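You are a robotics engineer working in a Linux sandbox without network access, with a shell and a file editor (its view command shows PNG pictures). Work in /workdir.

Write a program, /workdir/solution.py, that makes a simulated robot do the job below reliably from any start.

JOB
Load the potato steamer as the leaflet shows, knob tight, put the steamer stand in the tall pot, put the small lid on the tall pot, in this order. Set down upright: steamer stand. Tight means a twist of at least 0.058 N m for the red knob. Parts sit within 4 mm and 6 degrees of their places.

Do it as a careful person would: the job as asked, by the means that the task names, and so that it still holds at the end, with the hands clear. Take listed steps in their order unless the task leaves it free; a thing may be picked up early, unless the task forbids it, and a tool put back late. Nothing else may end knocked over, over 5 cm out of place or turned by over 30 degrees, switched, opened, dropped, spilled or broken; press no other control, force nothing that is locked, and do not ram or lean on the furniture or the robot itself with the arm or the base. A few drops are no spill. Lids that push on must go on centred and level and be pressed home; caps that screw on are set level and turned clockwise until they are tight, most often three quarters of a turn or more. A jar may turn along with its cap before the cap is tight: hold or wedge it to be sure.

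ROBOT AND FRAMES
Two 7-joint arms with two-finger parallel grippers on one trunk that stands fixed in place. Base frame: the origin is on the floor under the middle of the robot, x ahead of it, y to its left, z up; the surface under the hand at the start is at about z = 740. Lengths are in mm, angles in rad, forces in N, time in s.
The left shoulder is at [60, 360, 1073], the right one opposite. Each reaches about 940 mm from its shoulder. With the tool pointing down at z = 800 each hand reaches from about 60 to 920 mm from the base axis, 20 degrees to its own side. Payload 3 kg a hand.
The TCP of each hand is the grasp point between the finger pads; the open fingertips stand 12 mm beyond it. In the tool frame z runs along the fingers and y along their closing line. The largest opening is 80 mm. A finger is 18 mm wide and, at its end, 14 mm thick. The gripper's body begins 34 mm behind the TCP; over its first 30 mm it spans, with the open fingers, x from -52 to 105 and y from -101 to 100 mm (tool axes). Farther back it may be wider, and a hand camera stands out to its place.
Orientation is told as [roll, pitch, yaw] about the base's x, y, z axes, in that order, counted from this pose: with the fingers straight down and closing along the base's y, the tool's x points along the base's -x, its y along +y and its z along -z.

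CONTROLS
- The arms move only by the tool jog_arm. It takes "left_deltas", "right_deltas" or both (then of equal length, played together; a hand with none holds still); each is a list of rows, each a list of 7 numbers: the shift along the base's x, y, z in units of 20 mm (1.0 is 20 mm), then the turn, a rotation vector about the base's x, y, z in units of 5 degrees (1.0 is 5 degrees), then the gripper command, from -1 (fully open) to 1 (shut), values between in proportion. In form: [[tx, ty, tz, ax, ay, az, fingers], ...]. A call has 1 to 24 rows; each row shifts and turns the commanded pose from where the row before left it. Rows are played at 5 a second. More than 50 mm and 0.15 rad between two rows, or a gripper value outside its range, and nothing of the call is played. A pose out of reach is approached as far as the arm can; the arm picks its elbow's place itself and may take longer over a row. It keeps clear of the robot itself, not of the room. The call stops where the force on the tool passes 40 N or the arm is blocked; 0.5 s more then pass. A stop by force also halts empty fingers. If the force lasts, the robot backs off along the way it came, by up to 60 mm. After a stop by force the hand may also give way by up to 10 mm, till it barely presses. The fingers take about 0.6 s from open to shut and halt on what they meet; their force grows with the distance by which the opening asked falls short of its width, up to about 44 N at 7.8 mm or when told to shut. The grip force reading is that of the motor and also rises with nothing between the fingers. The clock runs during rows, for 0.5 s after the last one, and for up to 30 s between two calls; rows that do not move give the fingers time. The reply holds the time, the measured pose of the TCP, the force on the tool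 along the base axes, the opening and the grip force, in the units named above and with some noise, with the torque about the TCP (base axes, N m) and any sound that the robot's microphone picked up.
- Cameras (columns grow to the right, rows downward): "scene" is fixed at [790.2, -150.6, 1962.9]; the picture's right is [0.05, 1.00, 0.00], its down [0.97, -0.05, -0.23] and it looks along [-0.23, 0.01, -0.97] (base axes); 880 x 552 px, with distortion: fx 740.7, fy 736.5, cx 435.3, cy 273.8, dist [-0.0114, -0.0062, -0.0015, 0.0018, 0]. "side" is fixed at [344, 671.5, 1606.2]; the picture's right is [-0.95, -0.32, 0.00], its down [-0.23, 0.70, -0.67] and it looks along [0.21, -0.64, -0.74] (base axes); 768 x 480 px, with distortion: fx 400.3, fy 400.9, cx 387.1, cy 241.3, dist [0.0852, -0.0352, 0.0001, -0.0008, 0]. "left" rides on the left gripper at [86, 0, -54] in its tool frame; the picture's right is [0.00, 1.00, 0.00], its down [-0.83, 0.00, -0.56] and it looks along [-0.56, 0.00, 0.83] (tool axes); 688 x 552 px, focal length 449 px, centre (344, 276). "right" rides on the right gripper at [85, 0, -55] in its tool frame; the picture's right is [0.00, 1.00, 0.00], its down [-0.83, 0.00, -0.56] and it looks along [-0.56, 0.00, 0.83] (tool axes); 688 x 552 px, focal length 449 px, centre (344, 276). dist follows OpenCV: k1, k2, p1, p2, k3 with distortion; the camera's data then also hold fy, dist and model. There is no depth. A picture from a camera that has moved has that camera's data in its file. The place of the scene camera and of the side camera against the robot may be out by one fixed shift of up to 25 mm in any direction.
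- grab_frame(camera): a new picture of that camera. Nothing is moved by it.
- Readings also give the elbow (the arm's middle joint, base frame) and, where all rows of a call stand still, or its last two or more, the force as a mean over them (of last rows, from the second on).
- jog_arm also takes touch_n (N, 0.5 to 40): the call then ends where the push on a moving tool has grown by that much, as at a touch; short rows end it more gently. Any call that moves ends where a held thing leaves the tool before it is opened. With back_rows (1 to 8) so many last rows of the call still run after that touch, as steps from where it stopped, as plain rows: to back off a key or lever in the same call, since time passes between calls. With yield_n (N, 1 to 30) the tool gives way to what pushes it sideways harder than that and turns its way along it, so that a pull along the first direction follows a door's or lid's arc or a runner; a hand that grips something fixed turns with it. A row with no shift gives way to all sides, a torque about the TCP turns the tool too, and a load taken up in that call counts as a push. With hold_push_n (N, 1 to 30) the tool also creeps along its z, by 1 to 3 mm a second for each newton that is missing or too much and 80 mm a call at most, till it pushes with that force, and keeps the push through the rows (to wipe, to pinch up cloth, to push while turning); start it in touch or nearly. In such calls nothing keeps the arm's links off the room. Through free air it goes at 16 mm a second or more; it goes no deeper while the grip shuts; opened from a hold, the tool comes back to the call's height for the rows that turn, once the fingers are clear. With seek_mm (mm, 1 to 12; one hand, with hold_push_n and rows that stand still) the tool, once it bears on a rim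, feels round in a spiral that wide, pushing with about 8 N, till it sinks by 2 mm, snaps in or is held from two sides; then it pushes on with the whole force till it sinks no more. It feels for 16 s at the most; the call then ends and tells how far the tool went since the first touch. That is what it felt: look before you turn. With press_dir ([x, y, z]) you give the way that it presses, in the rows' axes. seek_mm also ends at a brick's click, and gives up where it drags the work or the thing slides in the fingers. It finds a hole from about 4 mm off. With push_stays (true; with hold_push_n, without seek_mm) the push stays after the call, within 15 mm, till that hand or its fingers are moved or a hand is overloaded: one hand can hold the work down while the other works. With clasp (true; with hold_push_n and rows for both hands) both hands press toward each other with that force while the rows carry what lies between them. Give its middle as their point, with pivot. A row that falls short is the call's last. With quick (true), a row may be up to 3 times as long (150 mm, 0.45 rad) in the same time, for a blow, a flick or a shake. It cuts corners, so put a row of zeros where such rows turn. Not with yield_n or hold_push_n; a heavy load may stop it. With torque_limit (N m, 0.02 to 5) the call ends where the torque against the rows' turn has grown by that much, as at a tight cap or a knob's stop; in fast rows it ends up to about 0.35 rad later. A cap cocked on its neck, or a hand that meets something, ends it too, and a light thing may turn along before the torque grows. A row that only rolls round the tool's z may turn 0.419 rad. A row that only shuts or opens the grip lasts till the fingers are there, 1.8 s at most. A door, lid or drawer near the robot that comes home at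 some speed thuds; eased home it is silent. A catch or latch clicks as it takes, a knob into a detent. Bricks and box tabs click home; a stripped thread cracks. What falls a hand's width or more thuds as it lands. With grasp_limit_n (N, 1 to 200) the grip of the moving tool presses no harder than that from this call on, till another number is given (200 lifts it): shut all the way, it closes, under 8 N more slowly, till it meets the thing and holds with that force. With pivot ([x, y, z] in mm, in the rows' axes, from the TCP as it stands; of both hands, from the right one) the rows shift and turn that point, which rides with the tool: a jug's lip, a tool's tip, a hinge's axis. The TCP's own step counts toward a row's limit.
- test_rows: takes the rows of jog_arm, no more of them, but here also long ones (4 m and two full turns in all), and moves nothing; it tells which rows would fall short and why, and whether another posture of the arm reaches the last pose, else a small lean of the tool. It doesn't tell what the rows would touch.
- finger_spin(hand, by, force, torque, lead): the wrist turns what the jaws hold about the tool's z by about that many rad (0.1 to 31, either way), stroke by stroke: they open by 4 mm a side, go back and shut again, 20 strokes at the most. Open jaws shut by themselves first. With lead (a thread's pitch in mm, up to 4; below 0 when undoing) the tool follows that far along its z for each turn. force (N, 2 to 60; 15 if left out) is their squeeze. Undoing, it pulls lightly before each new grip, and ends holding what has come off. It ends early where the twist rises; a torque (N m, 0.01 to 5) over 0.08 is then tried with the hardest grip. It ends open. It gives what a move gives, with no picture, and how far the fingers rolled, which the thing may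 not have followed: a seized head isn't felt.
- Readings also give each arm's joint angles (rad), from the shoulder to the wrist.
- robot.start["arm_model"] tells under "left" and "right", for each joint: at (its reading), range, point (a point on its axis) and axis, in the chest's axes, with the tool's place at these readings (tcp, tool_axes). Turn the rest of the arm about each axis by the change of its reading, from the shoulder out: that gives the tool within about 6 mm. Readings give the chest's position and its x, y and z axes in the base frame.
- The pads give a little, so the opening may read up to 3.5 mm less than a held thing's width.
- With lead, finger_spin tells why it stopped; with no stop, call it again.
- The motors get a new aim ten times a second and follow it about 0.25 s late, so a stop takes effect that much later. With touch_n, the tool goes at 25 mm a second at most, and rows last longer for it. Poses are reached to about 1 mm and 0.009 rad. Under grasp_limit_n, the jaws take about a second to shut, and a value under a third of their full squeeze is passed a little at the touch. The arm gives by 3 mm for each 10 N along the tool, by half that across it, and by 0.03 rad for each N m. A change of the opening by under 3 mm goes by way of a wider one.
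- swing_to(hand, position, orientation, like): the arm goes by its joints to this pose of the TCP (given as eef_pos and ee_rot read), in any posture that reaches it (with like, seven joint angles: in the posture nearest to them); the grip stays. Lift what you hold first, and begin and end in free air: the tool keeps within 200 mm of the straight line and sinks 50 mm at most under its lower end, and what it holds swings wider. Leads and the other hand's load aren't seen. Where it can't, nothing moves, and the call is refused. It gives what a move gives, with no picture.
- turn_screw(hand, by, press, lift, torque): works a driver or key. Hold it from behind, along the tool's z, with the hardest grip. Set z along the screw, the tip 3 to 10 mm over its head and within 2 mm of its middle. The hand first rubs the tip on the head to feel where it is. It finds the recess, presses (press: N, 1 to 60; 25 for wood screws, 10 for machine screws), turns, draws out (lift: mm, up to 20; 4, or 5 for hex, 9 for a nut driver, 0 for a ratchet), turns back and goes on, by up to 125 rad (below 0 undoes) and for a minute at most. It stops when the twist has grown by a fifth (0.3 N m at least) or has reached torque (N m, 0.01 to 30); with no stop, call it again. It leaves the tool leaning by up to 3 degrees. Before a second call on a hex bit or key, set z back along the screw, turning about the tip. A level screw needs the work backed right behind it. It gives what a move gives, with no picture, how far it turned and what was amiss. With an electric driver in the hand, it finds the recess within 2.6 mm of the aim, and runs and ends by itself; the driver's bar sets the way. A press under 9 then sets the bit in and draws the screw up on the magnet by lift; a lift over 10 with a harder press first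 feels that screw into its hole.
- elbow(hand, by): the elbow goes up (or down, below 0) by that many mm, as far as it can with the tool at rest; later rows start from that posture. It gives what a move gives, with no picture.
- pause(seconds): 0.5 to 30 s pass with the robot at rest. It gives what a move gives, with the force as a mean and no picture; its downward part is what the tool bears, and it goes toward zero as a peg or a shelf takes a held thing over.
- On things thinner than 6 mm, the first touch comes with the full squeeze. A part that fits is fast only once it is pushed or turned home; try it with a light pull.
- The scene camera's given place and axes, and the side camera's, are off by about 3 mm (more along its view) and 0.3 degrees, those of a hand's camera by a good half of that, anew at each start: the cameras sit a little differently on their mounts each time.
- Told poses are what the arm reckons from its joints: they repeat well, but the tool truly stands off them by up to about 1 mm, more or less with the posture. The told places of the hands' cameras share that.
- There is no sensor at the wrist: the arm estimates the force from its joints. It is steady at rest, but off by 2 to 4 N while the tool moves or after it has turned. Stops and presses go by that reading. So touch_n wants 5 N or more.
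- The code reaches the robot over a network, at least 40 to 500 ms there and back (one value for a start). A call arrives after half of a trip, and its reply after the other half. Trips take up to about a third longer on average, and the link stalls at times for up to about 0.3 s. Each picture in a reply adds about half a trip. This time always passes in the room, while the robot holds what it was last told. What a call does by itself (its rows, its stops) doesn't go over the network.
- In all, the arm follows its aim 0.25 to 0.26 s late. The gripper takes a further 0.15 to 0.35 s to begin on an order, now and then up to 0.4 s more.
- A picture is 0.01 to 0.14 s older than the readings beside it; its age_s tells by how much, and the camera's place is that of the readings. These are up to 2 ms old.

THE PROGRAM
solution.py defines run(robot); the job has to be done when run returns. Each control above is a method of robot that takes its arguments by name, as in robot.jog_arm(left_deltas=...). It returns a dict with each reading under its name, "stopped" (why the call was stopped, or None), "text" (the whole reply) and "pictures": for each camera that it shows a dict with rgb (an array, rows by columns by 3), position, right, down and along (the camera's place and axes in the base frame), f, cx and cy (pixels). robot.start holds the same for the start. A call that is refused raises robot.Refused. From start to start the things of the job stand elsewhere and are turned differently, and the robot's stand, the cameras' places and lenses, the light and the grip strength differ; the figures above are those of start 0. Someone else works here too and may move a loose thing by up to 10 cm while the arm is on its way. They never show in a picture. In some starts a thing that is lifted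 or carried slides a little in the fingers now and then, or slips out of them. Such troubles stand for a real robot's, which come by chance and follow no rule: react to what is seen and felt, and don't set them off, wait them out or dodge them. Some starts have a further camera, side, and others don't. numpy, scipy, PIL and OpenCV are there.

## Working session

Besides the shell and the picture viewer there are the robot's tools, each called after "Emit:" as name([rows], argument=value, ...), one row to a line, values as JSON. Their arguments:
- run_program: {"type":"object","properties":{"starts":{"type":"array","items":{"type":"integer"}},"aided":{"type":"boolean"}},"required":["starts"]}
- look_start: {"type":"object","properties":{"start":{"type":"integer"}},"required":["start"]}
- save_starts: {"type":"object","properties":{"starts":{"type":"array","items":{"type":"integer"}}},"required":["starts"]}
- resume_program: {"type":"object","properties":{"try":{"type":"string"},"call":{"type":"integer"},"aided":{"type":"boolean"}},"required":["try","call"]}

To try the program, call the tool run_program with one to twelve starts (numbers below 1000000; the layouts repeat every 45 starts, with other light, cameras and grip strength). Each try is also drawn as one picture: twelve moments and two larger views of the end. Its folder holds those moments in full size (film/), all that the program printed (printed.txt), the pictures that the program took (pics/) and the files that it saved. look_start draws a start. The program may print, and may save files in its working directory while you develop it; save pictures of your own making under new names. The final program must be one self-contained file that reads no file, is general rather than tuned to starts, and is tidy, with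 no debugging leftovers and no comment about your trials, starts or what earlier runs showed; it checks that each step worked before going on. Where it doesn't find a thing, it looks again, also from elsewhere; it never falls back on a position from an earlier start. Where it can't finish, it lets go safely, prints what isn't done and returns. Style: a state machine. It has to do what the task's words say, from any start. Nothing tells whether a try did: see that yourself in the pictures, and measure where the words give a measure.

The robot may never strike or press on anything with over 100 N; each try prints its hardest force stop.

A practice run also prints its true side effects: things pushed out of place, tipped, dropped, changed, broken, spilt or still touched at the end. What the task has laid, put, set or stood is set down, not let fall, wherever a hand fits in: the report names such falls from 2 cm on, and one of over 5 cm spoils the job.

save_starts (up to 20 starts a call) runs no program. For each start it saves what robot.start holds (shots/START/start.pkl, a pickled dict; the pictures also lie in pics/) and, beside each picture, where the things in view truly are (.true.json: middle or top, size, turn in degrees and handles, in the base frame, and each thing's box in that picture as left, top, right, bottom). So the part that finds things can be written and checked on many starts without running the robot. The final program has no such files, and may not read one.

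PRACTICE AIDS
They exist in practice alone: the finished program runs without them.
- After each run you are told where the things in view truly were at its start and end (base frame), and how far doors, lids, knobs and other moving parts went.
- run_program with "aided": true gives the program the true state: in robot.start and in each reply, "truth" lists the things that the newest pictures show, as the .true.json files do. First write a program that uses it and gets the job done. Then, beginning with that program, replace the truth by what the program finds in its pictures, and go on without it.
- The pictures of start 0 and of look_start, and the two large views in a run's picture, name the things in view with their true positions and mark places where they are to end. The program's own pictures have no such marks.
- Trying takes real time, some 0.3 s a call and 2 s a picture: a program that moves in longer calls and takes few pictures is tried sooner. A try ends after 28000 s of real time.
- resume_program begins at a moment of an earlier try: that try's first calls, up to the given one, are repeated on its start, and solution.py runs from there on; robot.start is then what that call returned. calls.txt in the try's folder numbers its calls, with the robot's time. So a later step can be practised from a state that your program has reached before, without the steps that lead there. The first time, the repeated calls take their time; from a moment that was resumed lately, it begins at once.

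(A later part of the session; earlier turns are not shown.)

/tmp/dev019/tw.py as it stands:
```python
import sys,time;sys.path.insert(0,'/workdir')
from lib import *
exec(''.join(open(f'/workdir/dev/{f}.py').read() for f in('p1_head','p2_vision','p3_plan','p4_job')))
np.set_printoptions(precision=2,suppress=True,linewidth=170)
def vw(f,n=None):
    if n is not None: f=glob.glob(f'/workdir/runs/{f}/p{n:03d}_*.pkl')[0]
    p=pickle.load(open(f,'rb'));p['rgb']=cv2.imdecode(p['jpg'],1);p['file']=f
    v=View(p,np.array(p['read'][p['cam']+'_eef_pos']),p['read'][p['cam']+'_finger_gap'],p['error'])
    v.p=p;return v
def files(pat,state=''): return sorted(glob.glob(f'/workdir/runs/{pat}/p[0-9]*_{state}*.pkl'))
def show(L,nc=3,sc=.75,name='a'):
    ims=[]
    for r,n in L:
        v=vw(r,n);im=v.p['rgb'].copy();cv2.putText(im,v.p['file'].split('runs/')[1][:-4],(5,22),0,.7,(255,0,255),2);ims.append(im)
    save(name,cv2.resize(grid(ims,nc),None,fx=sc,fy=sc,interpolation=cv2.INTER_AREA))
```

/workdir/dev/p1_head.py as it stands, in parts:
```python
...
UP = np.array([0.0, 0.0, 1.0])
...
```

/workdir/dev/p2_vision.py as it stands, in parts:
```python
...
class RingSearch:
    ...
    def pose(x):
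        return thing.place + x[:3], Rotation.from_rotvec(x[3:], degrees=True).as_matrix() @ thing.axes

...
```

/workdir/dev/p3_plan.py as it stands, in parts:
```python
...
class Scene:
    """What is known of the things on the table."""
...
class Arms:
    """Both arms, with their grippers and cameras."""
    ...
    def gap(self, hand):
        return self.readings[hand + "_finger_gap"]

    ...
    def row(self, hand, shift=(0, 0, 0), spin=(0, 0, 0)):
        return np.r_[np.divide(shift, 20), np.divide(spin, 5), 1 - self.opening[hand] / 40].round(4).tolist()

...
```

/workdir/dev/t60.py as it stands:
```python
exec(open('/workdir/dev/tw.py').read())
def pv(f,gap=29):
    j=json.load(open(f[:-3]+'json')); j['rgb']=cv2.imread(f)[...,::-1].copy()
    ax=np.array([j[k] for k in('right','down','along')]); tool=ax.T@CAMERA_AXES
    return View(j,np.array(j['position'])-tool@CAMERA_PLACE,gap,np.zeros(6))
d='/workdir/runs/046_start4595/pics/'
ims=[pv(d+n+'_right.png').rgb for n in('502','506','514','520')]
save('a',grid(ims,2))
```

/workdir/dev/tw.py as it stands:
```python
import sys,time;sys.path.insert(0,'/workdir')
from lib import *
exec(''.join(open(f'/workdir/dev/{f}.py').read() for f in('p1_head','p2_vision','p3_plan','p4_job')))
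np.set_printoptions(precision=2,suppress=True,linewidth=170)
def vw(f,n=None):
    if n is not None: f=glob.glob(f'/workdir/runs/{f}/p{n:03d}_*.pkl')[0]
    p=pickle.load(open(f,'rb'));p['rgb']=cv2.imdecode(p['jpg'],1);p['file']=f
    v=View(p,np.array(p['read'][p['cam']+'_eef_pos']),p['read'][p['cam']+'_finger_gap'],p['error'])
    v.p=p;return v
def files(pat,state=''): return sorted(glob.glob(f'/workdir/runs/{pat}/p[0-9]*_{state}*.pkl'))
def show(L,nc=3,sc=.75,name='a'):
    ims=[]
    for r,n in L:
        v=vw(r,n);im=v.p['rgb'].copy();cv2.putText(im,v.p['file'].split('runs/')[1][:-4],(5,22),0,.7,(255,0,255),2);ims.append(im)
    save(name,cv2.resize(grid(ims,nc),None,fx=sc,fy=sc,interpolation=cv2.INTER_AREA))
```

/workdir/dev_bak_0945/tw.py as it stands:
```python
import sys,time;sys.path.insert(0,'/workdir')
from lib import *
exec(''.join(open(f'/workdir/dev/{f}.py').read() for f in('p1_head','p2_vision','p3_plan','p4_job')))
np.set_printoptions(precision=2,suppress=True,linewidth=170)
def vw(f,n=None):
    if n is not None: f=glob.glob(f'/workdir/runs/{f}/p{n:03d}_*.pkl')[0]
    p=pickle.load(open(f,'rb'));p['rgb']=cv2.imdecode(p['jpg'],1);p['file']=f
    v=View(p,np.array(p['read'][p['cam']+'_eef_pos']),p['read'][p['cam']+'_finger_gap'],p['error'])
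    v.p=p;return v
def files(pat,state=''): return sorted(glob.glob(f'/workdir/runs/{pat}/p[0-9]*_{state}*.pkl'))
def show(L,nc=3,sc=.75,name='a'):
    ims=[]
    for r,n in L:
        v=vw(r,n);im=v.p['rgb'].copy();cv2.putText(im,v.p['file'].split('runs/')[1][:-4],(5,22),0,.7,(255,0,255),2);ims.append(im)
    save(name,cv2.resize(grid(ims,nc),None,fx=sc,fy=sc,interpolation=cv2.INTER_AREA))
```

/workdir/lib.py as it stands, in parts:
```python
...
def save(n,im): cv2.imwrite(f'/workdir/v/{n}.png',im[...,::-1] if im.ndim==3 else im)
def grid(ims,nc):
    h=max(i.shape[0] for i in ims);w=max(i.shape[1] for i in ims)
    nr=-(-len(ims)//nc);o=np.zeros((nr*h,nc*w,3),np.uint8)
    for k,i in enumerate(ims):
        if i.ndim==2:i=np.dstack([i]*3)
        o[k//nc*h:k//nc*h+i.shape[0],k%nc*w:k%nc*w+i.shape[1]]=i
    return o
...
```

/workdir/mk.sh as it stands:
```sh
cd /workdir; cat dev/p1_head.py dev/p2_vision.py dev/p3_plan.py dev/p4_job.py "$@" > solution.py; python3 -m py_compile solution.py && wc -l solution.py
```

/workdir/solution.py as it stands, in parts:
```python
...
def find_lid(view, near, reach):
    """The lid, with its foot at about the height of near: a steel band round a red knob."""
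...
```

Emit:
run_program(starts=[4599,4600,4601,4602,4603,4604,4605,4606,4607,4640])

```text
start 4599: the program ran to its end; ended at 866 s after 467 calls; force stops 0; side effects: none; picture: runs/052_start4599/film.png
truly, at the start (base frame, mm): steamer stand middle [448.0, 42.0, 819.0], turned -91.0 degrees; steaming plate middle [425.0, 526.0, 763.0], turned 37.0 degrees; scrubbed potato middle [273.0, 102.0, 754.0], turned -161.0 degrees; scrubbed potato middle [331.0, 104.0, 754.0], turned -67.0 degrees; scrubbed potato middle [419.0, -126.0, 758.0], turned -156.0 degrees; steaming plate middle [364.0, 255.0, 765.0], turned -91.0 degrees; scrubbed potato middle [269.0, -286.0, 754.0], turned -143.0 degrees; scrubbed potato middle [380.0, -62.0, 758.0], turned 77.0 degrees; scrubbed potato middle [288.0, -18.0, 754.0], turned 103.0 degrees; steaming plate middle [527.0, 325.0, 765.0], turned -1.0 degrees; scrubbed potato middle [580.0, 111.0, 754.0], turned 113.0 degrees; scrubbed potato middle [285.0, 44.0, 754.0], turned -61.0 degrees; scrubbed potato middle [251.0, -82.0, 754.0], turned 65.0 degrees; red knob middle [603.0, 49.0, 753.0], turned -108.0 degrees; tall pot middle [451.0, -390.0, 824.0], turned -97.0 degrees; small lid middle [570.0, -140.0, 771.0], turned -90.0 degrees
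truly, at the end (base frame, mm): steamer stand middle [450.0, -391.0, 823.0], turned -104.0 degrees; steaming plate middle [450.0, -391.0, 869.0], turned 80.0 degrees; scrubbed potato middle [408.0, -383.0, 781.0], turned 166.0 degrees; scrubbed potato middle [477.0, -358.0, 781.0], turned -79.0 degrees; scrubbed potato middle [465.0, -432.0, 823.0], turned -120.0 degrees; steaming plate middle [450.0, -391.0, 785.0], turned -161.0 degrees; scrubbed potato middle [463.0, -433.0, 781.0], turned 134.0 degrees; scrubbed potato middle [479.0, -359.0, 823.0], turned 153.0 degrees; scrubbed potato middle [409.0, -386.0, 864.0], turned 99.0 degrees; steaming plate middle [450.0, -391.0, 827.0], turned -40.0 degrees; scrubbed potato middle [461.0, -433.0, 865.0], turned 99.0 degrees; scrubbed potato middle [477.0, -359.0, 864.0], turned -74.0 degrees; scrubbed potato middle [407.0, -383.0, 823.0], turned -78.0 degrees; red knob middle [450.0, -391.0, 903.0], turned 84.0 degrees; tall pot middle [451.0, -390.0, 824.0], turned -97.0 degrees; small lid middle [452.0, -391.0, 932.0], turned -89.0 degrees
Could not take a plate: the fingers shut to 0 mm, not 18 mm.
The knob is tight, with a twist of about 0.14 N m.
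The steamer is loaded and in the pot, and the lid is on.

start 4600: the program ran to its end; ended at 885 s after 467 calls; force stops 0; side effects: none; picture: runs/052_start4600/film.png
truly, at the start (base frame, mm): steamer stand middle [496.0, 46.0, 819.0], turned 77.0 degrees; steaming plate middle [545.0, 420.0, 765.0], turned -87.0 degrees; scrubbed potato middle [514.0, -75.0, 758.0], turned 88.0 degrees; scrubbed potato middle [665.0, 65.0, 754.0], turned 177.0 degrees; scrubbed potato middle [509.0, -178.0, 758.0], turned -178.0 degrees; steaming plate middle [656.0, 255.0, 765.0], turned 102.0 degrees; scrubbed potato middle [656.0, 118.0, 754.0], turned 150.0 degrees; scrubbed potato middle [604.0, 59.0, 754.0], turned 170.0 degrees; scrubbed potato middle [561.0, -180.0, 758.0], turned -37.0 degrees; steaming plate middle [705.0, 429.0, 765.0], turned -87.0 degrees; scrubbed potato middle [617.0, -79.0, 758.0], turned 10.0 degrees; scrubbed potato middle [769.0, 108.0, 754.0], turned 121.0 degrees; scrubbed potato middle [656.0, -10.0, 754.0], turned -154.0 degrees; red knob middle [784.0, 17.0, 753.0], turned 145.0 degrees; tall pot middle [658.0, -415.0, 824.0], turned -62.0 degrees; small lid middle [770.0, -140.0, 771.0], turned -90.0 degrees
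truly, at the end (base frame, mm): steamer stand middle [658.0, -414.0, 823.0], turned 18.0 degrees; steaming plate middle [658.0, -415.0, 827.0], turned 150.0 degrees; scrubbed potato middle [638.0, -453.0, 823.0], turned 30.0 degrees; scrubbed potato middle [637.0, -452.0, 864.0], turned 111.0 degrees; scrubbed potato middle [636.0, -377.0, 781.0], turned -150.0 degrees; steaming plate middle [659.0, -415.0, 785.0], turned 28.0 degrees; scrubbed potato middle [640.0, -378.0, 864.0], turned 89.0 degrees; scrubbed potato middle [704.0, -415.0, 780.0], turned 106.0 degrees; scrubbed potato middle [702.0, -416.0, 823.0], turned -96.0 degrees; steaming plate middle [658.0, -415.0, 869.0], turned 149.0 degrees; scrubbed potato middle [638.0, -379.0, 823.0], turned -11.0 degrees; scrubbed potato middle [636.0, -452.0, 781.0], turned 88.0 degrees; scrubbed potato middle [700.0, -417.0, 864.0], turned 141.0 degrees; red knob middle [658.0, -414.0, 903.0], turned -45.0 degrees; tall pot middle [658.0, -415.0, 824.0], turned -62.0 degrees; small lid middle [660.0, -415.0, 932.0], turned -89.0 degrees
The knob is tight, with a twist of about 0.22 N m.
The steamer is loaded and in the pot, and the lid is on.

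start 4601: the program ran to its end; ended at 1272 s after 699 calls; force stops 0; side effects: steam lid was dropped, not set down; small lid was let fall 24 cm into its place; picture: runs/052_start4601/film.png
truly, at the start (base frame, mm): steamer stand middle [589.0, 89.0, 819.0], turned -178.0 degrees; steaming plate middle [542.0, 428.0, 765.0], turned -90.0 degrees; scrubbed potato middle [627.0, -18.0, 754.0], turned -159.0 degrees; scrubbed potato middle [608.0, -144.0, 758.0], turned -161.0 degrees; scrubbed potato middle [476.0, 5.0, 754.0], turned -174.0 degrees; steaming plate middle [542.0, 258.0, 765.0], turned -90.0 degrees; scrubbed potato middle [494.0, -65.0, 758.0], turned 36.0 degrees; scrubbed potato middle [468.0, -288.0, 754.0], turned 49.0 degrees; scrubbed potato middle [560.0, -270.0, 754.0], turned 123.0 degrees; steaming plate middle [702.0, 427.0, 765.0], turned -90.0 degrees; scrubbed potato middle [534.0, -183.0, 758.0], turned 66.0 degrees; scrubbed potato middle [798.0, 107.0, 754.0], turned 163.0 degrees; scrubbed potato middle [666.0, -298.0, 754.0], turned -62.0 degrees; red knob middle [743.0, 246.0, 757.0], turned 88.0 degrees; tall pot middle [641.0, -450.0, 824.0], turned -96.0 degrees; small lid middle [770.0, -140.0, 771.0], turned -90.0 degrees
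truly, at the end (base frame, mm): steamer stand middle [640.0, -450.0, 823.0], turned 132.0 degrees; steaming plate middle [640.0, -451.0, 827.0], turned 159.0 degrees; scrubbed potato middle [682.0, -443.0, 823.0], turned -111.0 degrees; scrubbed potato middle [612.0, -416.0, 781.0], turned -111.0 degrees; scrubbed potato middle [614.0, -419.0, 864.0], turned 144.0 degrees; steaming plate middle [641.0, -449.0, 785.0], turned 160.0 degrees; scrubbed potato middle [626.0, -491.0, 781.0], turned -15.0 degrees; scrubbed potato middle [684.0, -444.0, 864.0], turned 88.0 degrees; scrubbed potato middle [612.0, -420.0, 822.0], turned 163.0 degrees; steaming plate middle [641.0, -450.0, 869.0], turned 159.0 degrees; scrubbed potato middle [625.0, -492.0, 823.0], turned -79.0 degrees; scrubbed potato middle [682.0, -443.0, 781.0], turned -17.0 degrees; scrubbed potato middle [626.0, -491.0, 864.0], turned -174.0 degrees; red knob middle [640.0, -450.0, 903.0], turned 8.0 degrees; tall pot middle [641.0, -450.0, 824.0], turned -96.0 degrees; small lid middle [760.0, -88.0, 774.0], turned 45.0 degrees
The knob is tight, with a twist of about 0.26 N m.
Could not put the lid on the pot: the thing slipped out of the fingers.
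Could not look over the table: not found: lid.
Could not take the lid: the lid is not where it was expected.
Could not look over the table: not found: lid.
Could not take the lid: the lid is not where it was expected.
Could not take the lid: the lid is not where it was expected.
Not done: lid not seated on the pot.

start 4602: the program ran to its end; ended at 1094 s after 495 calls; force stops 0; side effects: none; picture: runs/052_start4602/film.png
truly, at the start (base frame, mm): steamer stand middle [553.0, 61.0, 819.0], turned -90.0 degrees; steaming plate middle [456.0, 445.0, 765.0], turned -93.0 degrees; scrubbed potato middle [376.0, -236.0, 754.0], turned -44.0 degrees; scrubbed potato middle [438.0, 22.0, 754.0], turned -47.0 degrees; scrubbed potato middle [436.0, -175.0, 758.0], turned -89.0 degrees; steaming plate middle [457.0, 255.0, 765.0], turned 101.0 degrees; scrubbed potato middle [353.0, -45.0, 754.0], turned -85.0 degrees; scrubbed potato middle [458.0, -68.0, 758.0], turned -3.0 degrees; scrubbed potato middle [439.0, -235.0, 754.0], turned 55.0 degrees; steaming plate middle [615.0, 437.0, 765.0], turned -93.0 degrees; scrubbed potato middle [654.0, 28.0, 754.0], turned 173.0 degrees; scrubbed potato middle [404.0, -122.0, 758.0], turned -167.0 degrees; scrubbed potato middle [512.0, -177.0, 758.0], turned 106.0 degrees; red knob middle [432.0, 82.0, 753.0], turned -63.0 degrees; tall pot middle [586.0, -425.0, 824.0], turned -164.0 degrees; small lid middle [687.0, -142.0, 771.0], turned -91.0 degrees
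truly, at the end (base frame, mm): steamer stand middle [647.0, -387.0, 823.0], turned -116.0 degrees; steaming plate middle [648.0, -388.0, 869.0], turned -57.0 degrees; scrubbed potato middle [686.0, -365.0, 781.0], turned -10.0 degrees; scrubbed potato middle [609.0, -366.0, 823.0], turned -93.0 degrees; scrubbed potato middle [685.0, -365.0, 823.0], turned -85.0 degrees; steaming plate middle [648.0, -387.0, 785.0], turned 62.0 degrees; scrubbed potato middle [610.0, -369.0, 864.0], turned -111.0 degrees; scrubbed potato middle [648.0, -431.0, 823.0], turned -30.0 degrees; scrubbed potato middle [610.0, -366.0, 781.0], turned 78.0 degrees; steaming plate middle [648.0, -388.0, 827.0], turned -178.0 degrees; scrubbed potato middle [648.0, -433.0, 781.0], turned 120.0 degrees; scrubbed potato middle [684.0, -364.0, 864.0], turned -172.0 degrees; scrubbed potato middle [648.0, -428.0, 865.0], turned 28.0 degrees; red knob middle [647.0, -387.0, 903.0], turned 77.0 degrees; tall pot middle [647.0, -389.0, 824.0], turned -163.0 degrees; small lid middle [649.0, -389.0, 932.0], turned -91.0 degrees
The knob is tight, with a twist of about 0.15 N m.
Could not take the stand: the pot is not where it was expected.
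The steamer is loaded and in the pot, and the lid is on.

start 4603: the program ran to its end; ended at 924 s after 503 calls; force stops 0; side effects: none; picture: runs/052_start4603/film.png
truly, at the start (base frame, mm): steamer stand middle [544.0, 65.0, 819.0], turned -92.0 degrees; steaming plate middle [454.0, 424.0, 765.0], turned -94.0 degrees; scrubbed potato middle [423.0, 47.0, 754.0], turned 62.0 degrees; scrubbed potato middle [397.0, -153.0, 758.0], turned -47.0 degrees; scrubbed potato middle [364.0, -229.0, 754.0], turned -94.0 degrees; steaming plate middle [442.0, 254.0, 765.0], turned -94.0 degrees; scrubbed potato middle [355.0, -59.0, 754.0], turned -92.0 degrees; scrubbed potato middle [663.0, 98.0, 754.0], turned -75.0 degrees; scrubbed potato middle [460.0, -177.0, 758.0], turned -35.0 degrees; steaming plate middle [613.0, 412.0, 765.0], turned -94.0 degrees; scrubbed potato middle [408.0, 111.0, 754.0], turned 81.0 degrees; scrubbed potato middle [410.0, -94.0, 758.0], turned -13.0 degrees; scrubbed potato middle [424.0, -4.0, 754.0], turned 2.0 degrees; red knob middle [704.0, -7.0, 753.0], turned 147.0 degrees; tall pot middle [525.0, -421.0, 824.0], turned -29.0 degrees; small lid middle [670.0, -140.0, 771.0], turned -90.0 degrees
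truly, at the end (base frame, mm): steamer stand middle [524.0, -422.0, 823.0], turned -110.0 degrees; steaming plate middle [525.0, -421.0, 869.0], turned -166.0 degrees; scrubbed potato middle [557.0, -393.0, 781.0], turned 44.0 degrees; scrubbed potato middle [483.0, -409.0, 780.0], turned 44.0 degrees; scrubbed potato middle [483.0, -408.0, 823.0], turned 0.0 degrees; steaming plate middle [525.0, -421.0, 785.0], turned -167.0 degrees; scrubbed potato middle [555.0, -392.0, 864.0], turned -107.0 degrees; scrubbed potato middle [533.0, -464.0, 822.0], turned -92.0 degrees; scrubbed potato middle [483.0, -409.0, 864.0], turned 12.0 degrees; steaming plate middle [524.0, -422.0, 827.0], turned -169.0 degrees; scrubbed potato middle [535.0, -464.0, 780.0], turned 103.0 degrees; scrubbed potato middle [535.0, -463.0, 864.0], turned -23.0 degrees; scrubbed potato middle [554.0, -394.0, 822.0], turned 91.0 degrees; red knob middle [524.0, -422.0, 903.0], turned -82.0 degrees; tall pot middle [525.0, -421.0, 824.0], turned -29.0 degrees; small lid middle [526.0, -421.0, 932.0], turned -90.0 degrees
Could not take a plate: the fingers shut to 0 mm, not 18 mm.
The knob is tight, with a twist of about 0.09 N m.
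The steamer is loaded and in the pot, and the lid is on.

start 4604: the program ran to its end; ended at 894 s after 477 calls; force stops 0; side effects: none; picture: runs/052_start4604/film.png
truly, at the start (base frame, mm): steamer stand middle [565.0, 87.0, 819.0], turned -91.0 degrees; steaming plate middle [476.0, 452.0, 765.0], turned -94.0 degrees; scrubbed potato middle [367.0, 118.0, 754.0], turned 58.0 degrees; scrubbed potato middle [338.0, -145.0, 754.0], turned -124.0 degrees; scrubbed potato middle [373.0, -288.0, 754.0], turned -137.0 degrees; steaming plate middle [503.0, 259.0, 765.0], turned -17.0 degrees; scrubbed potato middle [363.0, -14.0, 754.0], turned 154.0 degrees; scrubbed potato middle [460.0, -125.0, 758.0], turned -82.0 degrees; scrubbed potato middle [425.0, -187.0, 758.0], turned 115.0 degrees; steaming plate middle [635.0, 441.0, 765.0], turned -94.0 degrees; scrubbed potato middle [456.0, 74.0, 754.0], turned 173.0 degrees; scrubbed potato middle [512.0, -125.0, 758.0], turned 59.0 degrees; scrubbed potato middle [517.0, -65.0, 758.0], turned 17.0 degrees; red knob middle [683.0, 4.0, 753.0], turned -169.0 degrees; tall pot middle [558.0, -404.0, 824.0], turned -87.0 degrees; small lid middle [670.0, -140.0, 771.0], turned -90.0 degrees
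truly, at the end (base frame, mm): steamer stand middle [557.0, -405.0, 823.0], turned -123.0 degrees; steaming plate middle [557.0, -404.0, 869.0], turned 176.0 degrees; scrubbed potato middle [593.0, -384.0, 822.0], turned 55.0 degrees; scrubbed potato middle [522.0, -379.0, 822.0], turned -15.0 degrees; scrubbed potato middle [524.0, -380.0, 781.0], turned -81.0 degrees; steaming plate middle [557.0, -404.0, 785.0], turned -63.0 degrees; scrubbed potato middle [596.0, -388.0, 865.0], turned 159.0 degrees; scrubbed potato middle [555.0, -446.0, 822.0], turned -120.0 degrees; scrubbed potato middle [521.0, -383.0, 864.0], turned 138.0 degrees; steaming plate middle [557.0, -405.0, 827.0], turned 177.0 degrees; scrubbed potato middle [556.0, -447.0, 781.0], turned 149.0 degrees; scrubbed potato middle [553.0, -448.0, 864.0], turned 8.0 degrees; scrubbed potato middle [594.0, -384.0, 780.0], turned -9.0 degrees; red knob middle [557.0, -405.0, 903.0], turned 176.0 degrees; tall pot middle [558.0, -404.0, 824.0], turned -87.0 degrees; small lid middle [558.0, -404.0, 932.0], turned -90.0 degrees
The knob is tight, with a twist of about 0.33 N m.
The steamer is loaded and in the pot, and the lid is on.

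start 4605: the program ran to its end; ended at 1015 s after 535 calls; force stops 0; side effects: none; picture: runs/052_start4605/film.png
truly, at the start (base frame, mm): steamer stand middle [646.0, 47.0, 819.0], turned -97.0 degrees; steaming plate middle [553.0, 420.0, 765.0], turned -87.0 degrees; scrubbed potato middle [497.0, -99.0, 758.0], turned -31.0 degrees; scrubbed potato middle [558.0, -187.0, 758.0], turned -120.0 degrees; scrubbed potato middle [497.0, -190.0, 758.0], turned -116.0 degrees; steaming plate middle [642.0, 229.0, 765.0], turned -2.0 degrees; scrubbed potato middle [507.0, 15.0, 754.0], turned 35.0 degrees; scrubbed potato middle [560.0, -125.0, 758.0], turned -82.0 degrees; scrubbed potato middle [775.0, 79.0, 754.0], turned -31.0 degrees; steaming plate middle [712.0, 428.0, 765.0], turned -87.0 degrees; scrubbed potato middle [460.0, 92.0, 754.0], turned 68.0 degrees; scrubbed potato middle [612.0, -125.0, 758.0], turned 59.0 degrees; scrubbed potato middle [612.0, -177.0, 758.0], turned 106.0 degrees; red knob middle [542.0, 108.0, 753.0], turned -153.0 degrees; tall pot middle [647.0, -399.0, 824.0], turned 59.0 degrees; small lid middle [770.0, -140.0, 771.0], turned -90.0 degrees
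truly, at the end (base frame, mm): steamer stand middle [646.0, -400.0, 823.0], turned -124.0 degrees; steaming plate middle [647.0, -400.0, 827.0], turned -53.0 degrees; scrubbed potato middle [682.0, -373.0, 822.0], turned -58.0 degrees; scrubbed potato middle [611.0, -381.0, 864.0], turned -131.0 degrees; scrubbed potato middle [652.0, -443.0, 822.0], turned 167.0 degrees; steaming plate middle [647.0, -400.0, 785.0], turned -55.0 degrees; scrubbed potato middle [649.0, -441.0, 864.0], turned 29.0 degrees; scrubbed potato middle [680.0, -375.0, 781.0], turned -99.0 degrees; scrubbed potato middle [652.0, -440.0, 780.0], turned -15.0 degrees; steaming plate middle [647.0, -400.0, 869.0], turned -176.0 degrees; scrubbed potato middle [683.0, -376.0, 864.0], turned 11.0 degrees; scrubbed potato middle [608.0, -384.0, 781.0], turned 25.0 degrees; scrubbed potato middle [608.0, -383.0, 822.0], turned 146.0 degrees; red knob middle [646.0, -400.0, 903.0], turned 143.0 degrees; tall pot middle [647.0, -399.0, 824.0], turned 59.0 degrees; small lid middle [648.0, -399.0, 932.0], turned -87.0 degrees
Could not take a potato: the potato is not where it was expected.
The knob is tight, with a twist of about 0.26 N m.
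Could not take the lid: the fingers shut to 0 mm, not 39 mm.
The steamer is loaded and in the pot, and the lid is on.

start 4606: the program ran to its end; ended at 908 s after 453 calls; force stops 0; side effects: none; picture: runs/052_start4606/film.png
truly, at the start (base frame, mm): steamer stand middle [587.0, -2.0, 819.0], turned -92.0 degrees; steaming plate middle [482.0, 370.0, 765.0], turned -84.0 degrees; scrubbed potato middle [416.0, -29.0, 754.0], turned -117.0 degrees; scrubbed potato middle [397.0, -121.0, 754.0], turned 68.0 degrees; scrubbed potato middle [407.0, -324.0, 754.0], turned -81.0 degrees; steaming plate middle [500.0, 194.0, 765.0], turned -90.0 degrees; scrubbed potato middle [481.0, 42.0, 754.0], turned -82.0 degrees; scrubbed potato middle [510.0, -174.0, 758.0], turned -82.0 degrees; scrubbed potato middle [475.0, -39.0, 754.0], turned 16.0 degrees; steaming plate middle [663.0, 430.0, 765.0], turned -97.0 degrees; scrubbed potato middle [568.0, -159.0, 758.0], turned -3.0 degrees; scrubbed potato middle [727.0, -25.0, 754.0], turned 35.0 degrees; scrubbed potato middle [567.0, -283.0, 754.0], turned 8.0 degrees; red knob middle [673.0, 122.0, 757.0], turned -85.0 degrees; tall pot middle [618.0, -474.0, 824.0], turned 169.0 degrees; small lid middle [720.0, -190.0, 771.0], turned -90.0 degrees
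truly, at the end (base frame, mm): steamer stand middle [618.0, -474.0, 823.0], turned -122.0 degrees; steaming plate middle [618.0, -473.0, 827.0], turned -54.0 degrees; scrubbed potato middle [623.0, -517.0, 823.0], turned -147.0 degrees; scrubbed potato middle [620.0, -514.0, 865.0], turned 37.0 degrees; scrubbed potato middle [578.0, -456.0, 823.0], turned 10.0 degrees; steaming plate middle [617.0, -473.0, 785.0], turned -56.0 degrees; scrubbed potato middle [654.0, -448.0, 823.0], turned -113.0 degrees; scrubbed potato middle [577.0, -455.0, 781.0], turned -29.0 degrees; scrubbed potato middle [652.0, -449.0, 781.0], turned 28.0 degrees; steaming plate middle [617.0, -473.0, 869.0], turned -174.0 degrees; scrubbed potato middle [578.0, -454.0, 864.0], turned -2.0 degrees; scrubbed potato middle [621.0, -518.0, 781.0], turned 49.0 degrees; scrubbed potato middle [652.0, -448.0, 864.0], turned -22.0 degrees; red knob middle [618.0, -474.0, 903.0], turned -134.0 degrees; tall pot middle [618.0, -474.0, 824.0], turned 169.0 degrees; small lid middle [619.0, -474.0, 932.0], turned -90.0 degrees
The knob is tight, with a twist of about 0.41 N m.
The steamer is loaded and in the pot, and the lid is on.

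start 4607: the program ran to its end; ended at 914 s after 467 calls; force stops 0; side effects: none; picture: runs/052_start4607/film.png
truly, at the start (base frame, mm): steamer stand middle [575.0, 0.0, 819.0], turned -84.0 degrees; steaming plate middle [513.0, 374.0, 765.0], turned -94.0 degrees; scrubbed potato middle [474.0, 49.0, 754.0], turned -176.0 degrees; scrubbed potato middle [421.0, -42.0, 754.0], turned -178.0 degrees; scrubbed potato middle [458.0, -227.0, 758.0], turned -176.0 degrees; steaming plate middle [501.0, 204.0, 765.0], turned -94.0 degrees; scrubbed potato middle [720.0, -58.0, 754.0], turned -153.0 degrees; scrubbed potato middle [407.0, -151.0, 754.0], turned -140.0 degrees; scrubbed potato middle [731.0, -346.0, 754.0], turned -10.0 degrees; steaming plate middle [672.0, 362.0, 765.0], turned -94.0 degrees; scrubbed potato middle [494.0, -173.0, 758.0], turned -77.0 degrees; scrubbed potato middle [562.0, -175.0, 758.0], turned 59.0 degrees; scrubbed potato middle [562.0, -227.0, 758.0], turned 106.0 degrees; red knob middle [633.0, 220.0, 757.0], turned -46.0 degrees; tall pot middle [592.0, -470.0, 824.0], turned 3.0 degrees; small lid middle [738.0, -194.0, 771.0], turned -88.0 degrees
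truly, at the end (base frame, mm): steamer stand middle [523.0, -502.0, 823.0], turned -114.0 degrees; steaming plate middle [523.0, -501.0, 869.0], turned -178.0 degrees; scrubbed potato middle [484.0, -481.0, 781.0], turned 174.0 degrees; scrubbed potato middle [560.0, -479.0, 823.0], turned 170.0 degrees; scrubbed potato middle [561.0, -479.0, 864.0], turned -165.0 degrees; steaming plate middle [523.0, -502.0, 785.0], turned -58.0 degrees; scrubbed potato middle [526.0, -548.0, 781.0], turned 175.0 degrees; scrubbed potato middle [525.0, -543.0, 864.0], turned 179.0 degrees; scrubbed potato middle [484.0, -481.0, 864.0], turned -21.0 degrees; steaming plate middle [522.0, -502.0, 827.0], turned -178.0 degrees; scrubbed potato middle [525.0, -544.0, 823.0], turned -107.0 degrees; scrubbed potato middle [561.0, -480.0, 781.0], turned 9.0 degrees; scrubbed potato middle [484.0, -481.0, 823.0], turned 166.0 degrees; red knob middle [523.0, -502.0, 903.0], turned -113.0 degrees; tall pot middle [524.0, -503.0, 824.0], turned 4.0 degrees; small lid middle [524.0, -502.0, 932.0], turned -88.0 degrees
The knob is tight, with a twist of about 0.20 N m.
Could not take the stand: the pot is not where it was expected.
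The steamer is loaded and in the pot, and the lid is on.

start 4640: the program ran to its end; ended at 1052 s after 524 calls; force stops 0; side effects: none; picture: runs/052_start4640/film.png
truly, at the start (base frame, mm): steamer stand middle [695.0, 60.0, 819.0], turned -90.0 degrees; steaming plate middle [594.0, 424.0, 765.0], turned -89.0 degrees; scrubbed potato middle [517.0, 41.0, 754.0], turned -16.0 degrees; scrubbed potato middle [653.0, -135.0, 758.0], turned 109.0 degrees; scrubbed potato middle [563.0, -163.0, 758.0], turned -177.0 degrees; steaming plate middle [597.0, 254.0, 765.0], turned -89.0 degrees; scrubbed potato middle [670.0, -74.0, 758.0], turned -3.0 degrees; scrubbed potato middle [528.0, 132.0, 754.0], turned 3.0 degrees; scrubbed potato middle [575.0, 25.0, 754.0], turned 79.0 degrees; steaming plate middle [761.0, 387.0, 765.0], turned -178.0 degrees; scrubbed potato middle [793.0, 100.0, 754.0], turned 125.0 degrees; scrubbed potato middle [856.0, 75.0, 754.0], turned 75.0 degrees; scrubbed potato middle [503.0, -171.0, 754.0], turned 86.0 degrees; red knob middle [728.0, 150.0, 753.0], turned -102.0 degrees; tall pot middle [689.0, -404.0, 824.0], turned 161.0 degrees; small lid middle [820.0, -140.0, 771.0], turned -90.0 degrees
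truly, at the end (base frame, mm): steamer stand middle [689.0, -405.0, 823.0], turned -100.0 degrees; steaming plate middle [689.0, -405.0, 869.0], turned -45.0 degrees; scrubbed potato middle [698.0, -447.0, 864.0], turned -115.0 degrees; scrubbed potato middle [649.0, -394.0, 864.0], turned 166.0 degrees; scrubbed potato middle [720.0, -375.0, 864.0], turned -176.0 degrees; steaming plate middle [689.0, -405.0, 785.0], turned -45.0 degrees; scrubbed potato middle [646.0, -392.0, 823.0], turned 6.0 degrees; scrubbed potato middle [697.0, -446.0, 823.0], turned -66.0 degrees; scrubbed potato middle [720.0, -374.0, 781.0], turned 96.0 degrees; steaming plate middle [689.0, -404.0, 827.0], turned -44.0 degrees; scrubbed potato middle [700.0, -444.0, 781.0], turned 153.0 degrees; scrubbed potato middle [647.0, -394.0, 781.0], turned 102.0 degrees; scrubbed potato middle [719.0, -373.0, 823.0], turned 105.0 degrees; red knob middle [689.0, -405.0, 903.0], turned -141.0 degrees; tall pot middle [689.0, -404.0, 824.0], turned 161.0 degrees; small lid middle [689.0, -404.0, 932.0], turned -50.0 degrees
Could not move the knob to where it can be gripped from above: the fingers met something beside the knob.
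The knob is tight, with a twist of about 0.11 N m.
The steamer is loaded and in the pot, and the lid is on.
```

```bash
cd /workdir; ls runs/052_start4601/pics/*.png | sed 's/.*\///' | sort -n | tail -85 | tr '\n' ' '; sed -n 425,480p runs/052_start4601/calls.txt | tr '\n' ';'; cat dev/sb.py
```

```text
478_left.png 482_left.png 485_left.png 488_left.png 491_left.png 498_left.png 503_right.png 506_right.png 524_left.png 532_right.png 536_right.png 545_left.png 547_right.png 551_left.png 553_right.png 556_left.png 558_right.png 561_left.png 563_right.png 566_left.png 568_right.png 571_left.png 573_right.png 576_left.png 578_right.png 582_left.png 584_right.png 591_left.png 593_right.png 597_left.png 599_right.png 602_left.png 604_right.png 607_left.png 609_right.png 613_left.png 615_right.png 618_left.png 620_right.png 624_right.png 627_right.png 632_left.png 635_right.png 638_left.png 640_right.png 643_left.png 645_right.png 648_left.png 650_right.png 654_left.png 656_right.png 659_left.png 661_right.png 664_left.png 666_right.png 669_left.png 671_right.png 678_left.png 680_right.png 684_left.png 686_right.png 689_left.png 692_right.png 695_left.png 697_right.png 700_left.png 702_right.png 705_left.png 707_right.png 711_right.png 714_right.png 719_left.png 721_right.png 724_left.png 726_right.png 730_left.png 732_right.png 735_left.png 737_right.png 740_left.png 742_right.png 745_left.png 747_right.png 752_right.png 755_right.png 425 786.0 s pause;426 786.0 s grab_frame;427 789.2 s jog_arm;428 790.3 s pause;429 790.4 s grab_frame;430 793.5 s jog_arm;431 794.6 s pause;432 794.7 s grab_frame;433 797.8 s jog_arm;434 798.9 s pause;435 798.9 s grab_frame;436 802.1 s jog_arm;437 803.1 s pause;438 803.4 s grab_frame;439 806.5 s jog_arm;440 807.6 s pause;441 807.7 s grab_frame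;442 809.3 s jog_arm;443 811.3 s jog_arm;444 812.9 s jog_arm;445 814.9 s jog_arm;446 816.2 s swing_to;447 817.3 s pause;448 817.4 s grab_frame;449 822.1 s jog_arm;450 824.5 s jog_arm;451 826.0 s swing_to;452 827.0 s pause;453 827.1 s grab_frame;454 830.7 s jog_arm;455 831.8 s pause;456 831.9 s grab_frame;457 833.5 s jog_arm;458 835.0 s jog_arm;459 837.6 s jog_arm;460 839.1 s jog_arm;461 840.7 s jog_arm;462 846.1 s jog_arm;463 851.5 s jog_arm;464 856.9 s jog_arm;465 862.3 s jog_arm;466 867.7 s jog_arm;467 873.0 s jog_arm;468 875.0 s jog_arm;469 875.8 s jog_arm;470 880.8 s jog_arm;471 881.9 s pause;472 881.9 s grab_frame;473 886.9 s jog_arm;474 887.8 s jog_arm;475 893.2 s jog_arm;476 896.5 s jog_arm;477 900.0 s jog_arm;478 901.8 s jog_arm;479 902.9 s pause;480 903.0 s grab_frame;import sys;sys.path.insert(0,'/workdir')
from lib import *
ims=[]
for r in sys.argv[1:]:
    fs=sorted(glob.glob(f'/workdir/runs/{r}/pics/*.png'))[4:]; J=[json.load(open(f[:-3]+'json')) for f in fs]
    isS=[j['position'][2]>1195 and abs(j['right'][1]-1)<.01 for j in J]
    for i in range(12,len(fs)-4):
        if all(isS[i:i+4]) and not isS[i-1]:
            p=np.array(J[i-1]['position'])[:2]; k=min(range(i,i+8),key=lambda k:np.linalg.norm(np.array(J[k]['position'])[:2]+(60,0)-p))
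            for n in(i-2,i-1,k):
                im=cv2.imread(fs[n])[...,::-1].copy(); cv2.putText(im,r[9:]+' '+os.path.basename(fs[n])+str([int(x) for x in J[n]['position']]),(5,25),0,.8,(255,0,255),2); ims.append(im)
save('a',cv2.resize(grid(ims,3),None,fx=.5,fy=.5,interpolation=cv2.INTER_AREA))
```

View /workdir/runs/052_start4601/film.png

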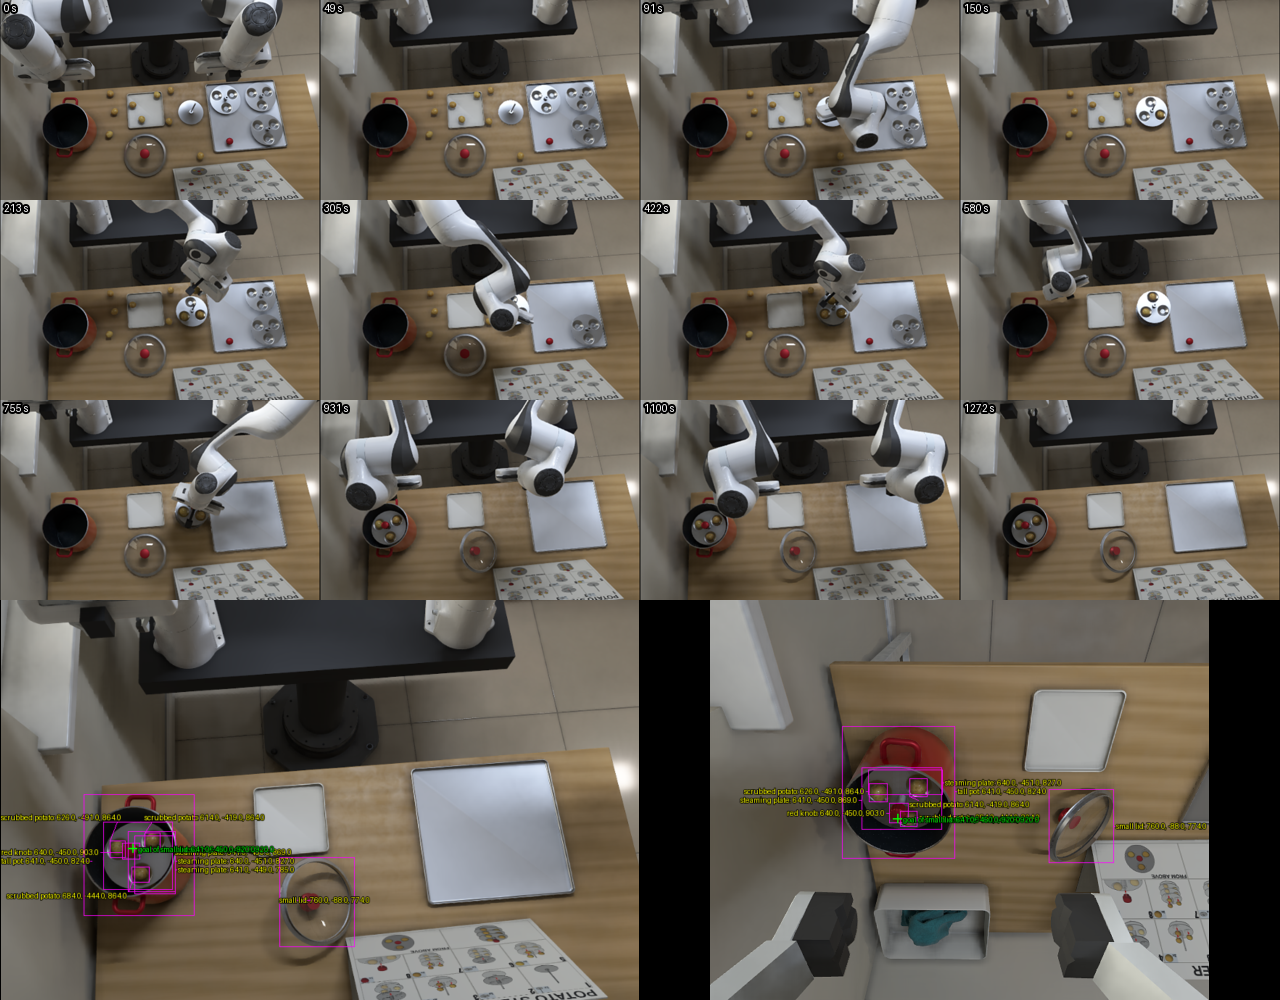

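```bash
cd /workdir; sed -n 480,497p runs/052_start4601/calls.txt | tr '\n' ';'; cp solution.py final_v3.py; cat > dev/t75.py <<'E'
exec(open('/workdir/dev/t60.py').read().split("d='")[0])
d='/workdir/runs/052_start4601/pics/'
V=[pv(d+n+'.png',62) for n in('536_right','547_right','624_right','627_right')]
print([(v.tcp,v.tool[:,2]) for v in V]); print(find_lid(V[0],np.array([770,-140,740.]),20))
save('a',grid([v.rgb for v in V],2))
E
python dev/t75.py; grep -l "slipped" runs/*/printed.txt | while read f; do echo $f $(grep slipped $f | cut -c10-50); done
```

```text
480 903.0 s grab_frame;481 905.6 s jog_arm;482 906.5 s jog_arm;483 907.6 s pause;484 907.7 s grab_frame;485 909.6 s jog_arm;486 911.2 s jog_arm;487 913.1 s jog_arm;488 918.3 s jog_arm;489 920.1 s jog_arm;490 922.6 s jog_arm;491 925.8 s jog_arm;492 926.9 s pause;493 926.9 s grab_frame;494 928.1 s pause;495 928.2 s grab_frame;496 931.0 s jog_arm;497 932.1 s pause;[(array([ 772.03, -140.64,  933.41]), array([ 0.01, -0.  , -1.  ])), (array([ 539.45, -100.92, 1131.52]), array([-0.47,  0.01, -0.88])), (array([ 648.51, -447.37, 1093.02]), array([ 0.,  0., -1.])), (array([ 660.91, -446.89, 1158.32]), array([-0.34,  0.  , -0.94]))]
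[Thing(place=array([ 773.5 , -141.63,  742.37]), score=np.float32(0.8041344), axes=array([[ 1.  ,  0.  ,  0.04],
       [ 0.  ,  1.  , -0.01],
       [-0.04,  0.01,  1.  ]]), eye=array([ 686.7, -140.3,  987. ]), rims=())]
runs/012_start0/printed.txt put the potato in a cup: the thing slipp put the potato in a cup: the thing slipp
runs/026_start279/printed.txt put the plate on the rod: the thing slip
runs/028_start1043/printed.txt put the plate on the rod: the thing slip put the potato in a cup: the thing slipp put the stand in the pot: the thing slip put the lid on the pot: the thing slippe
runs/028_start1091/printed.txt put the plate on the rod: the thing slip put the potato in a cup: the thing slipp put the stand in the pot: the thing slip put the lid on the pot: the thing slippe
runs/028_start1137/printed.txt put the plate on the rod: the thing slip
runs/028_start1183/printed.txt put the potato in a cup: the thing slipp put the plate on the rod: the thing slip put the stand in the pot: the thing slip put the lid on the pot: the thing slippe
runs/028_start1244/printed.txt put the plate on the rod: the thing slip put the potato in a cup: the thing slipp put the stand in the pot: the thing slip put the lid on the pot: the thing slippe
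runs/028_start900/printed.txt put the plate on the rod: the thing slip put the potato in a cup: the thing slipp put the stand in the pot: the thing slip put the lid on the pot: the thing slippe
runs/028_start947/printed.txt put the potato in a cup: the thing slipp put the plate on the rod: the thing slip put the stand in the pot: the thing slip put the lid on the pot: the thing slippe
runs/028_start994/printed.txt put the plate on the rod: the thing slip put the potato in a cup: the thing slipp put the stand in the pot: the thing slip put the lid on the pot: the thing slippe
runs/032_start1137/printed.txt put the plate on the rod: the thing slip put the plate on the rod: the thing slip put the potato in a cup: the thing slipp put the stand in the pot: the thing slip put the lid on the pot: the thing slippe
runs/032_start1353/printed.txt put the plate on the rod: the thing slip put the potato in a cup: the thing slipp
runs/032_start1402/printed.txt put the potato in a cup: the thing slipp put the plate on the rod: the thing slip put the stand in the pot: the thing slip put the lid on the pot: the thing slippe
runs/032_start1454/printed.txt put the plate on the rod: the thing slip put the potato in a cup: the thing slipp put the stand in the pot: the thing slip
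runs/032_start1512/printed.txt put the plate on the rod: the thing slip put the potato in a cup: the thing slipp
runs/032_start1545/printed.txt put the potato in a cup: the thing slipp put the plate on the rod: the thing slip put the stand in the pot: the thing slip put the lid on the pot: the thing slippe
runs/032_start947/printed.txt put the potato in a cup: the thing slipp put the plate on the rod: the thing slip put the stand in the pot: the thing slip put the lid on the pot: the thing slippe
runs/034_start1626/printed.txt put the plate on the rod: the thing slip
runs/034_start1772/printed.txt put the plate on the rod: the thing slip
runs/034_start1818/printed.txt set the knob on the rod: the thing slipp
runs/034_start1864/printed.txt put the lid on the pot: the thing slippe
runs/036_start1680/printed.txt set the knob on the rod: the thing slipp put the lid on the pot: the thing slippe
runs/036_start2251/printed.txt set the knob on the rod: the thing slipp
runs/036_start2299/printed.txt set the knob on the rod: the thing slipp
runs/036_start2395/printed.txt set the knob on the rod: the thing slipp put the stand in the pot: the thing slip
runs/036_start2443/printed.txt put the plate on the rod: the thing slip set the knob on the rod: the thing slipp
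runs/036_start2498/printed.txt set the knob on the rod: the thing slipp
runs/036_start2545/printed.txt set the knob on the rod: the thing slipp
runs/039_start2702/printed.txt put the potato in a cup: the thing slipp put the plate on the rod: the thing slip
runs/039_start2750/printed.txt put the potato in a cup: the thing slipp put the plate on the rod: the thing slip put the lid on the pot: the thing slippe
runs/039_start2798/printed.txt put the plate on the rod: the thing slip put the potato in a cup: the thing slipp set the knob on the rod: the thing slipp put the stand in the pot: the thing slip put the lid on the pot: the thing slippe
runs/039_start2847/printed.txt put the potato in a cup: the thing slipp put the plate on the rod: the thing slip put the lid on the pot: the thing slippe
runs/039_start2895/printed.txt put the potato in a cup: the thing slipp put the plate on the rod: the thing slip put the lid on the pot: the thing slippe
runs/039_start2943/printed.txt put the potato in a cup: the thing slipp put the plate on the rod: the thing slip put the lid on the pot: the thing slippe
runs/039_start2992/printed.txt put the plate on the rod: the thing slip put the potato in a cup: the thing slipp put the lid on the pot: the thing slippe
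runs/039_start3043/printed.txt put the plate on the rod: the thing slip put the potato in a cup: the thing slipp
runs/044_start176/printed.txt put the plate on the rod: the thing slip
runs/052_start4601/printed.txt put the lid on the pot: the thing slippe
```

View /workdir/v/a.png

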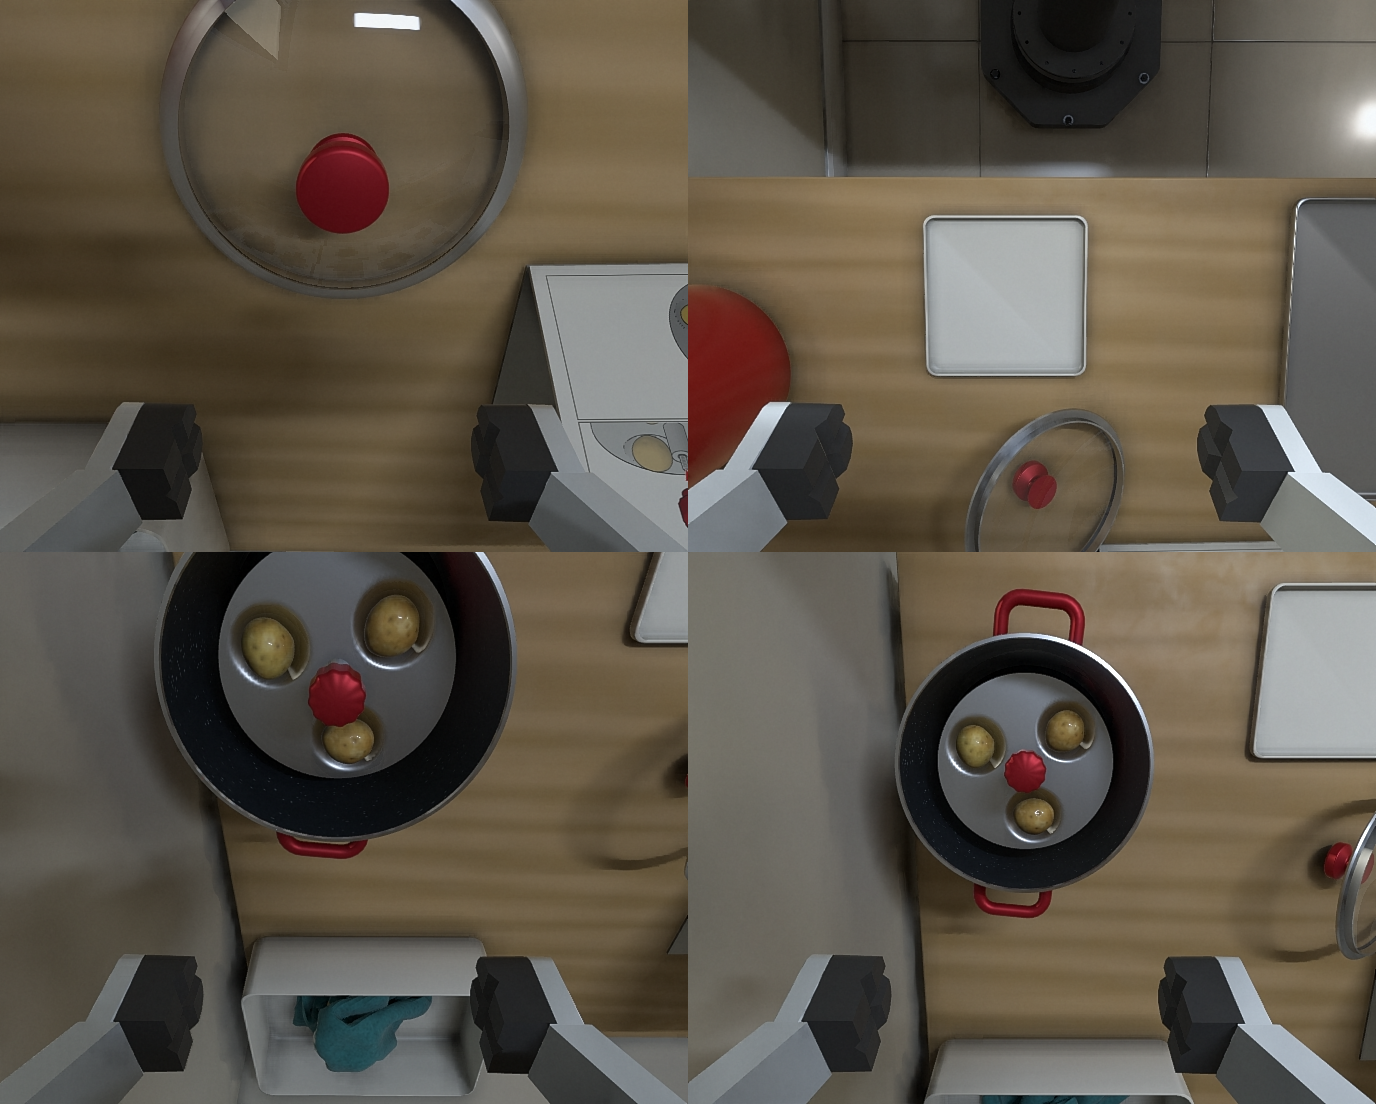

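```bash
cd /workdir; cat > dev/x1.py <<'E'

np.set_printoptions(precision=1, suppress=True, linewidth=200)
def run(robot):
    A = Arms(robot, Scene()); h = "right"; A.opening[h] = 0.0
    def truth(tag):
        r = robot.grab_frame(camera="right"); T = r["truth"]
        d = {t["name"].split()[-1]: t for t in T}
        print(tag, A.readings["t"], A.pose(h)[:3], "lid" in d and (A.pose(h)[:3] - d["lid"]["centre"] + 31 * UP, d["lid"]["tilt"]), A.gap(h), A.readings["right_grasp_force"], A.readings["stopped"])
    truth("grip")
    for i in range(9):
        A.readings.update(robot.jog_arm(right_deltas=[A.row(h, (0, 0, 29) if i < 5 else (-8, -20, 0))] * 2)); truth(i)
E
sh mk.sh dev/x1.py
```

```text
1858 solution.py
```

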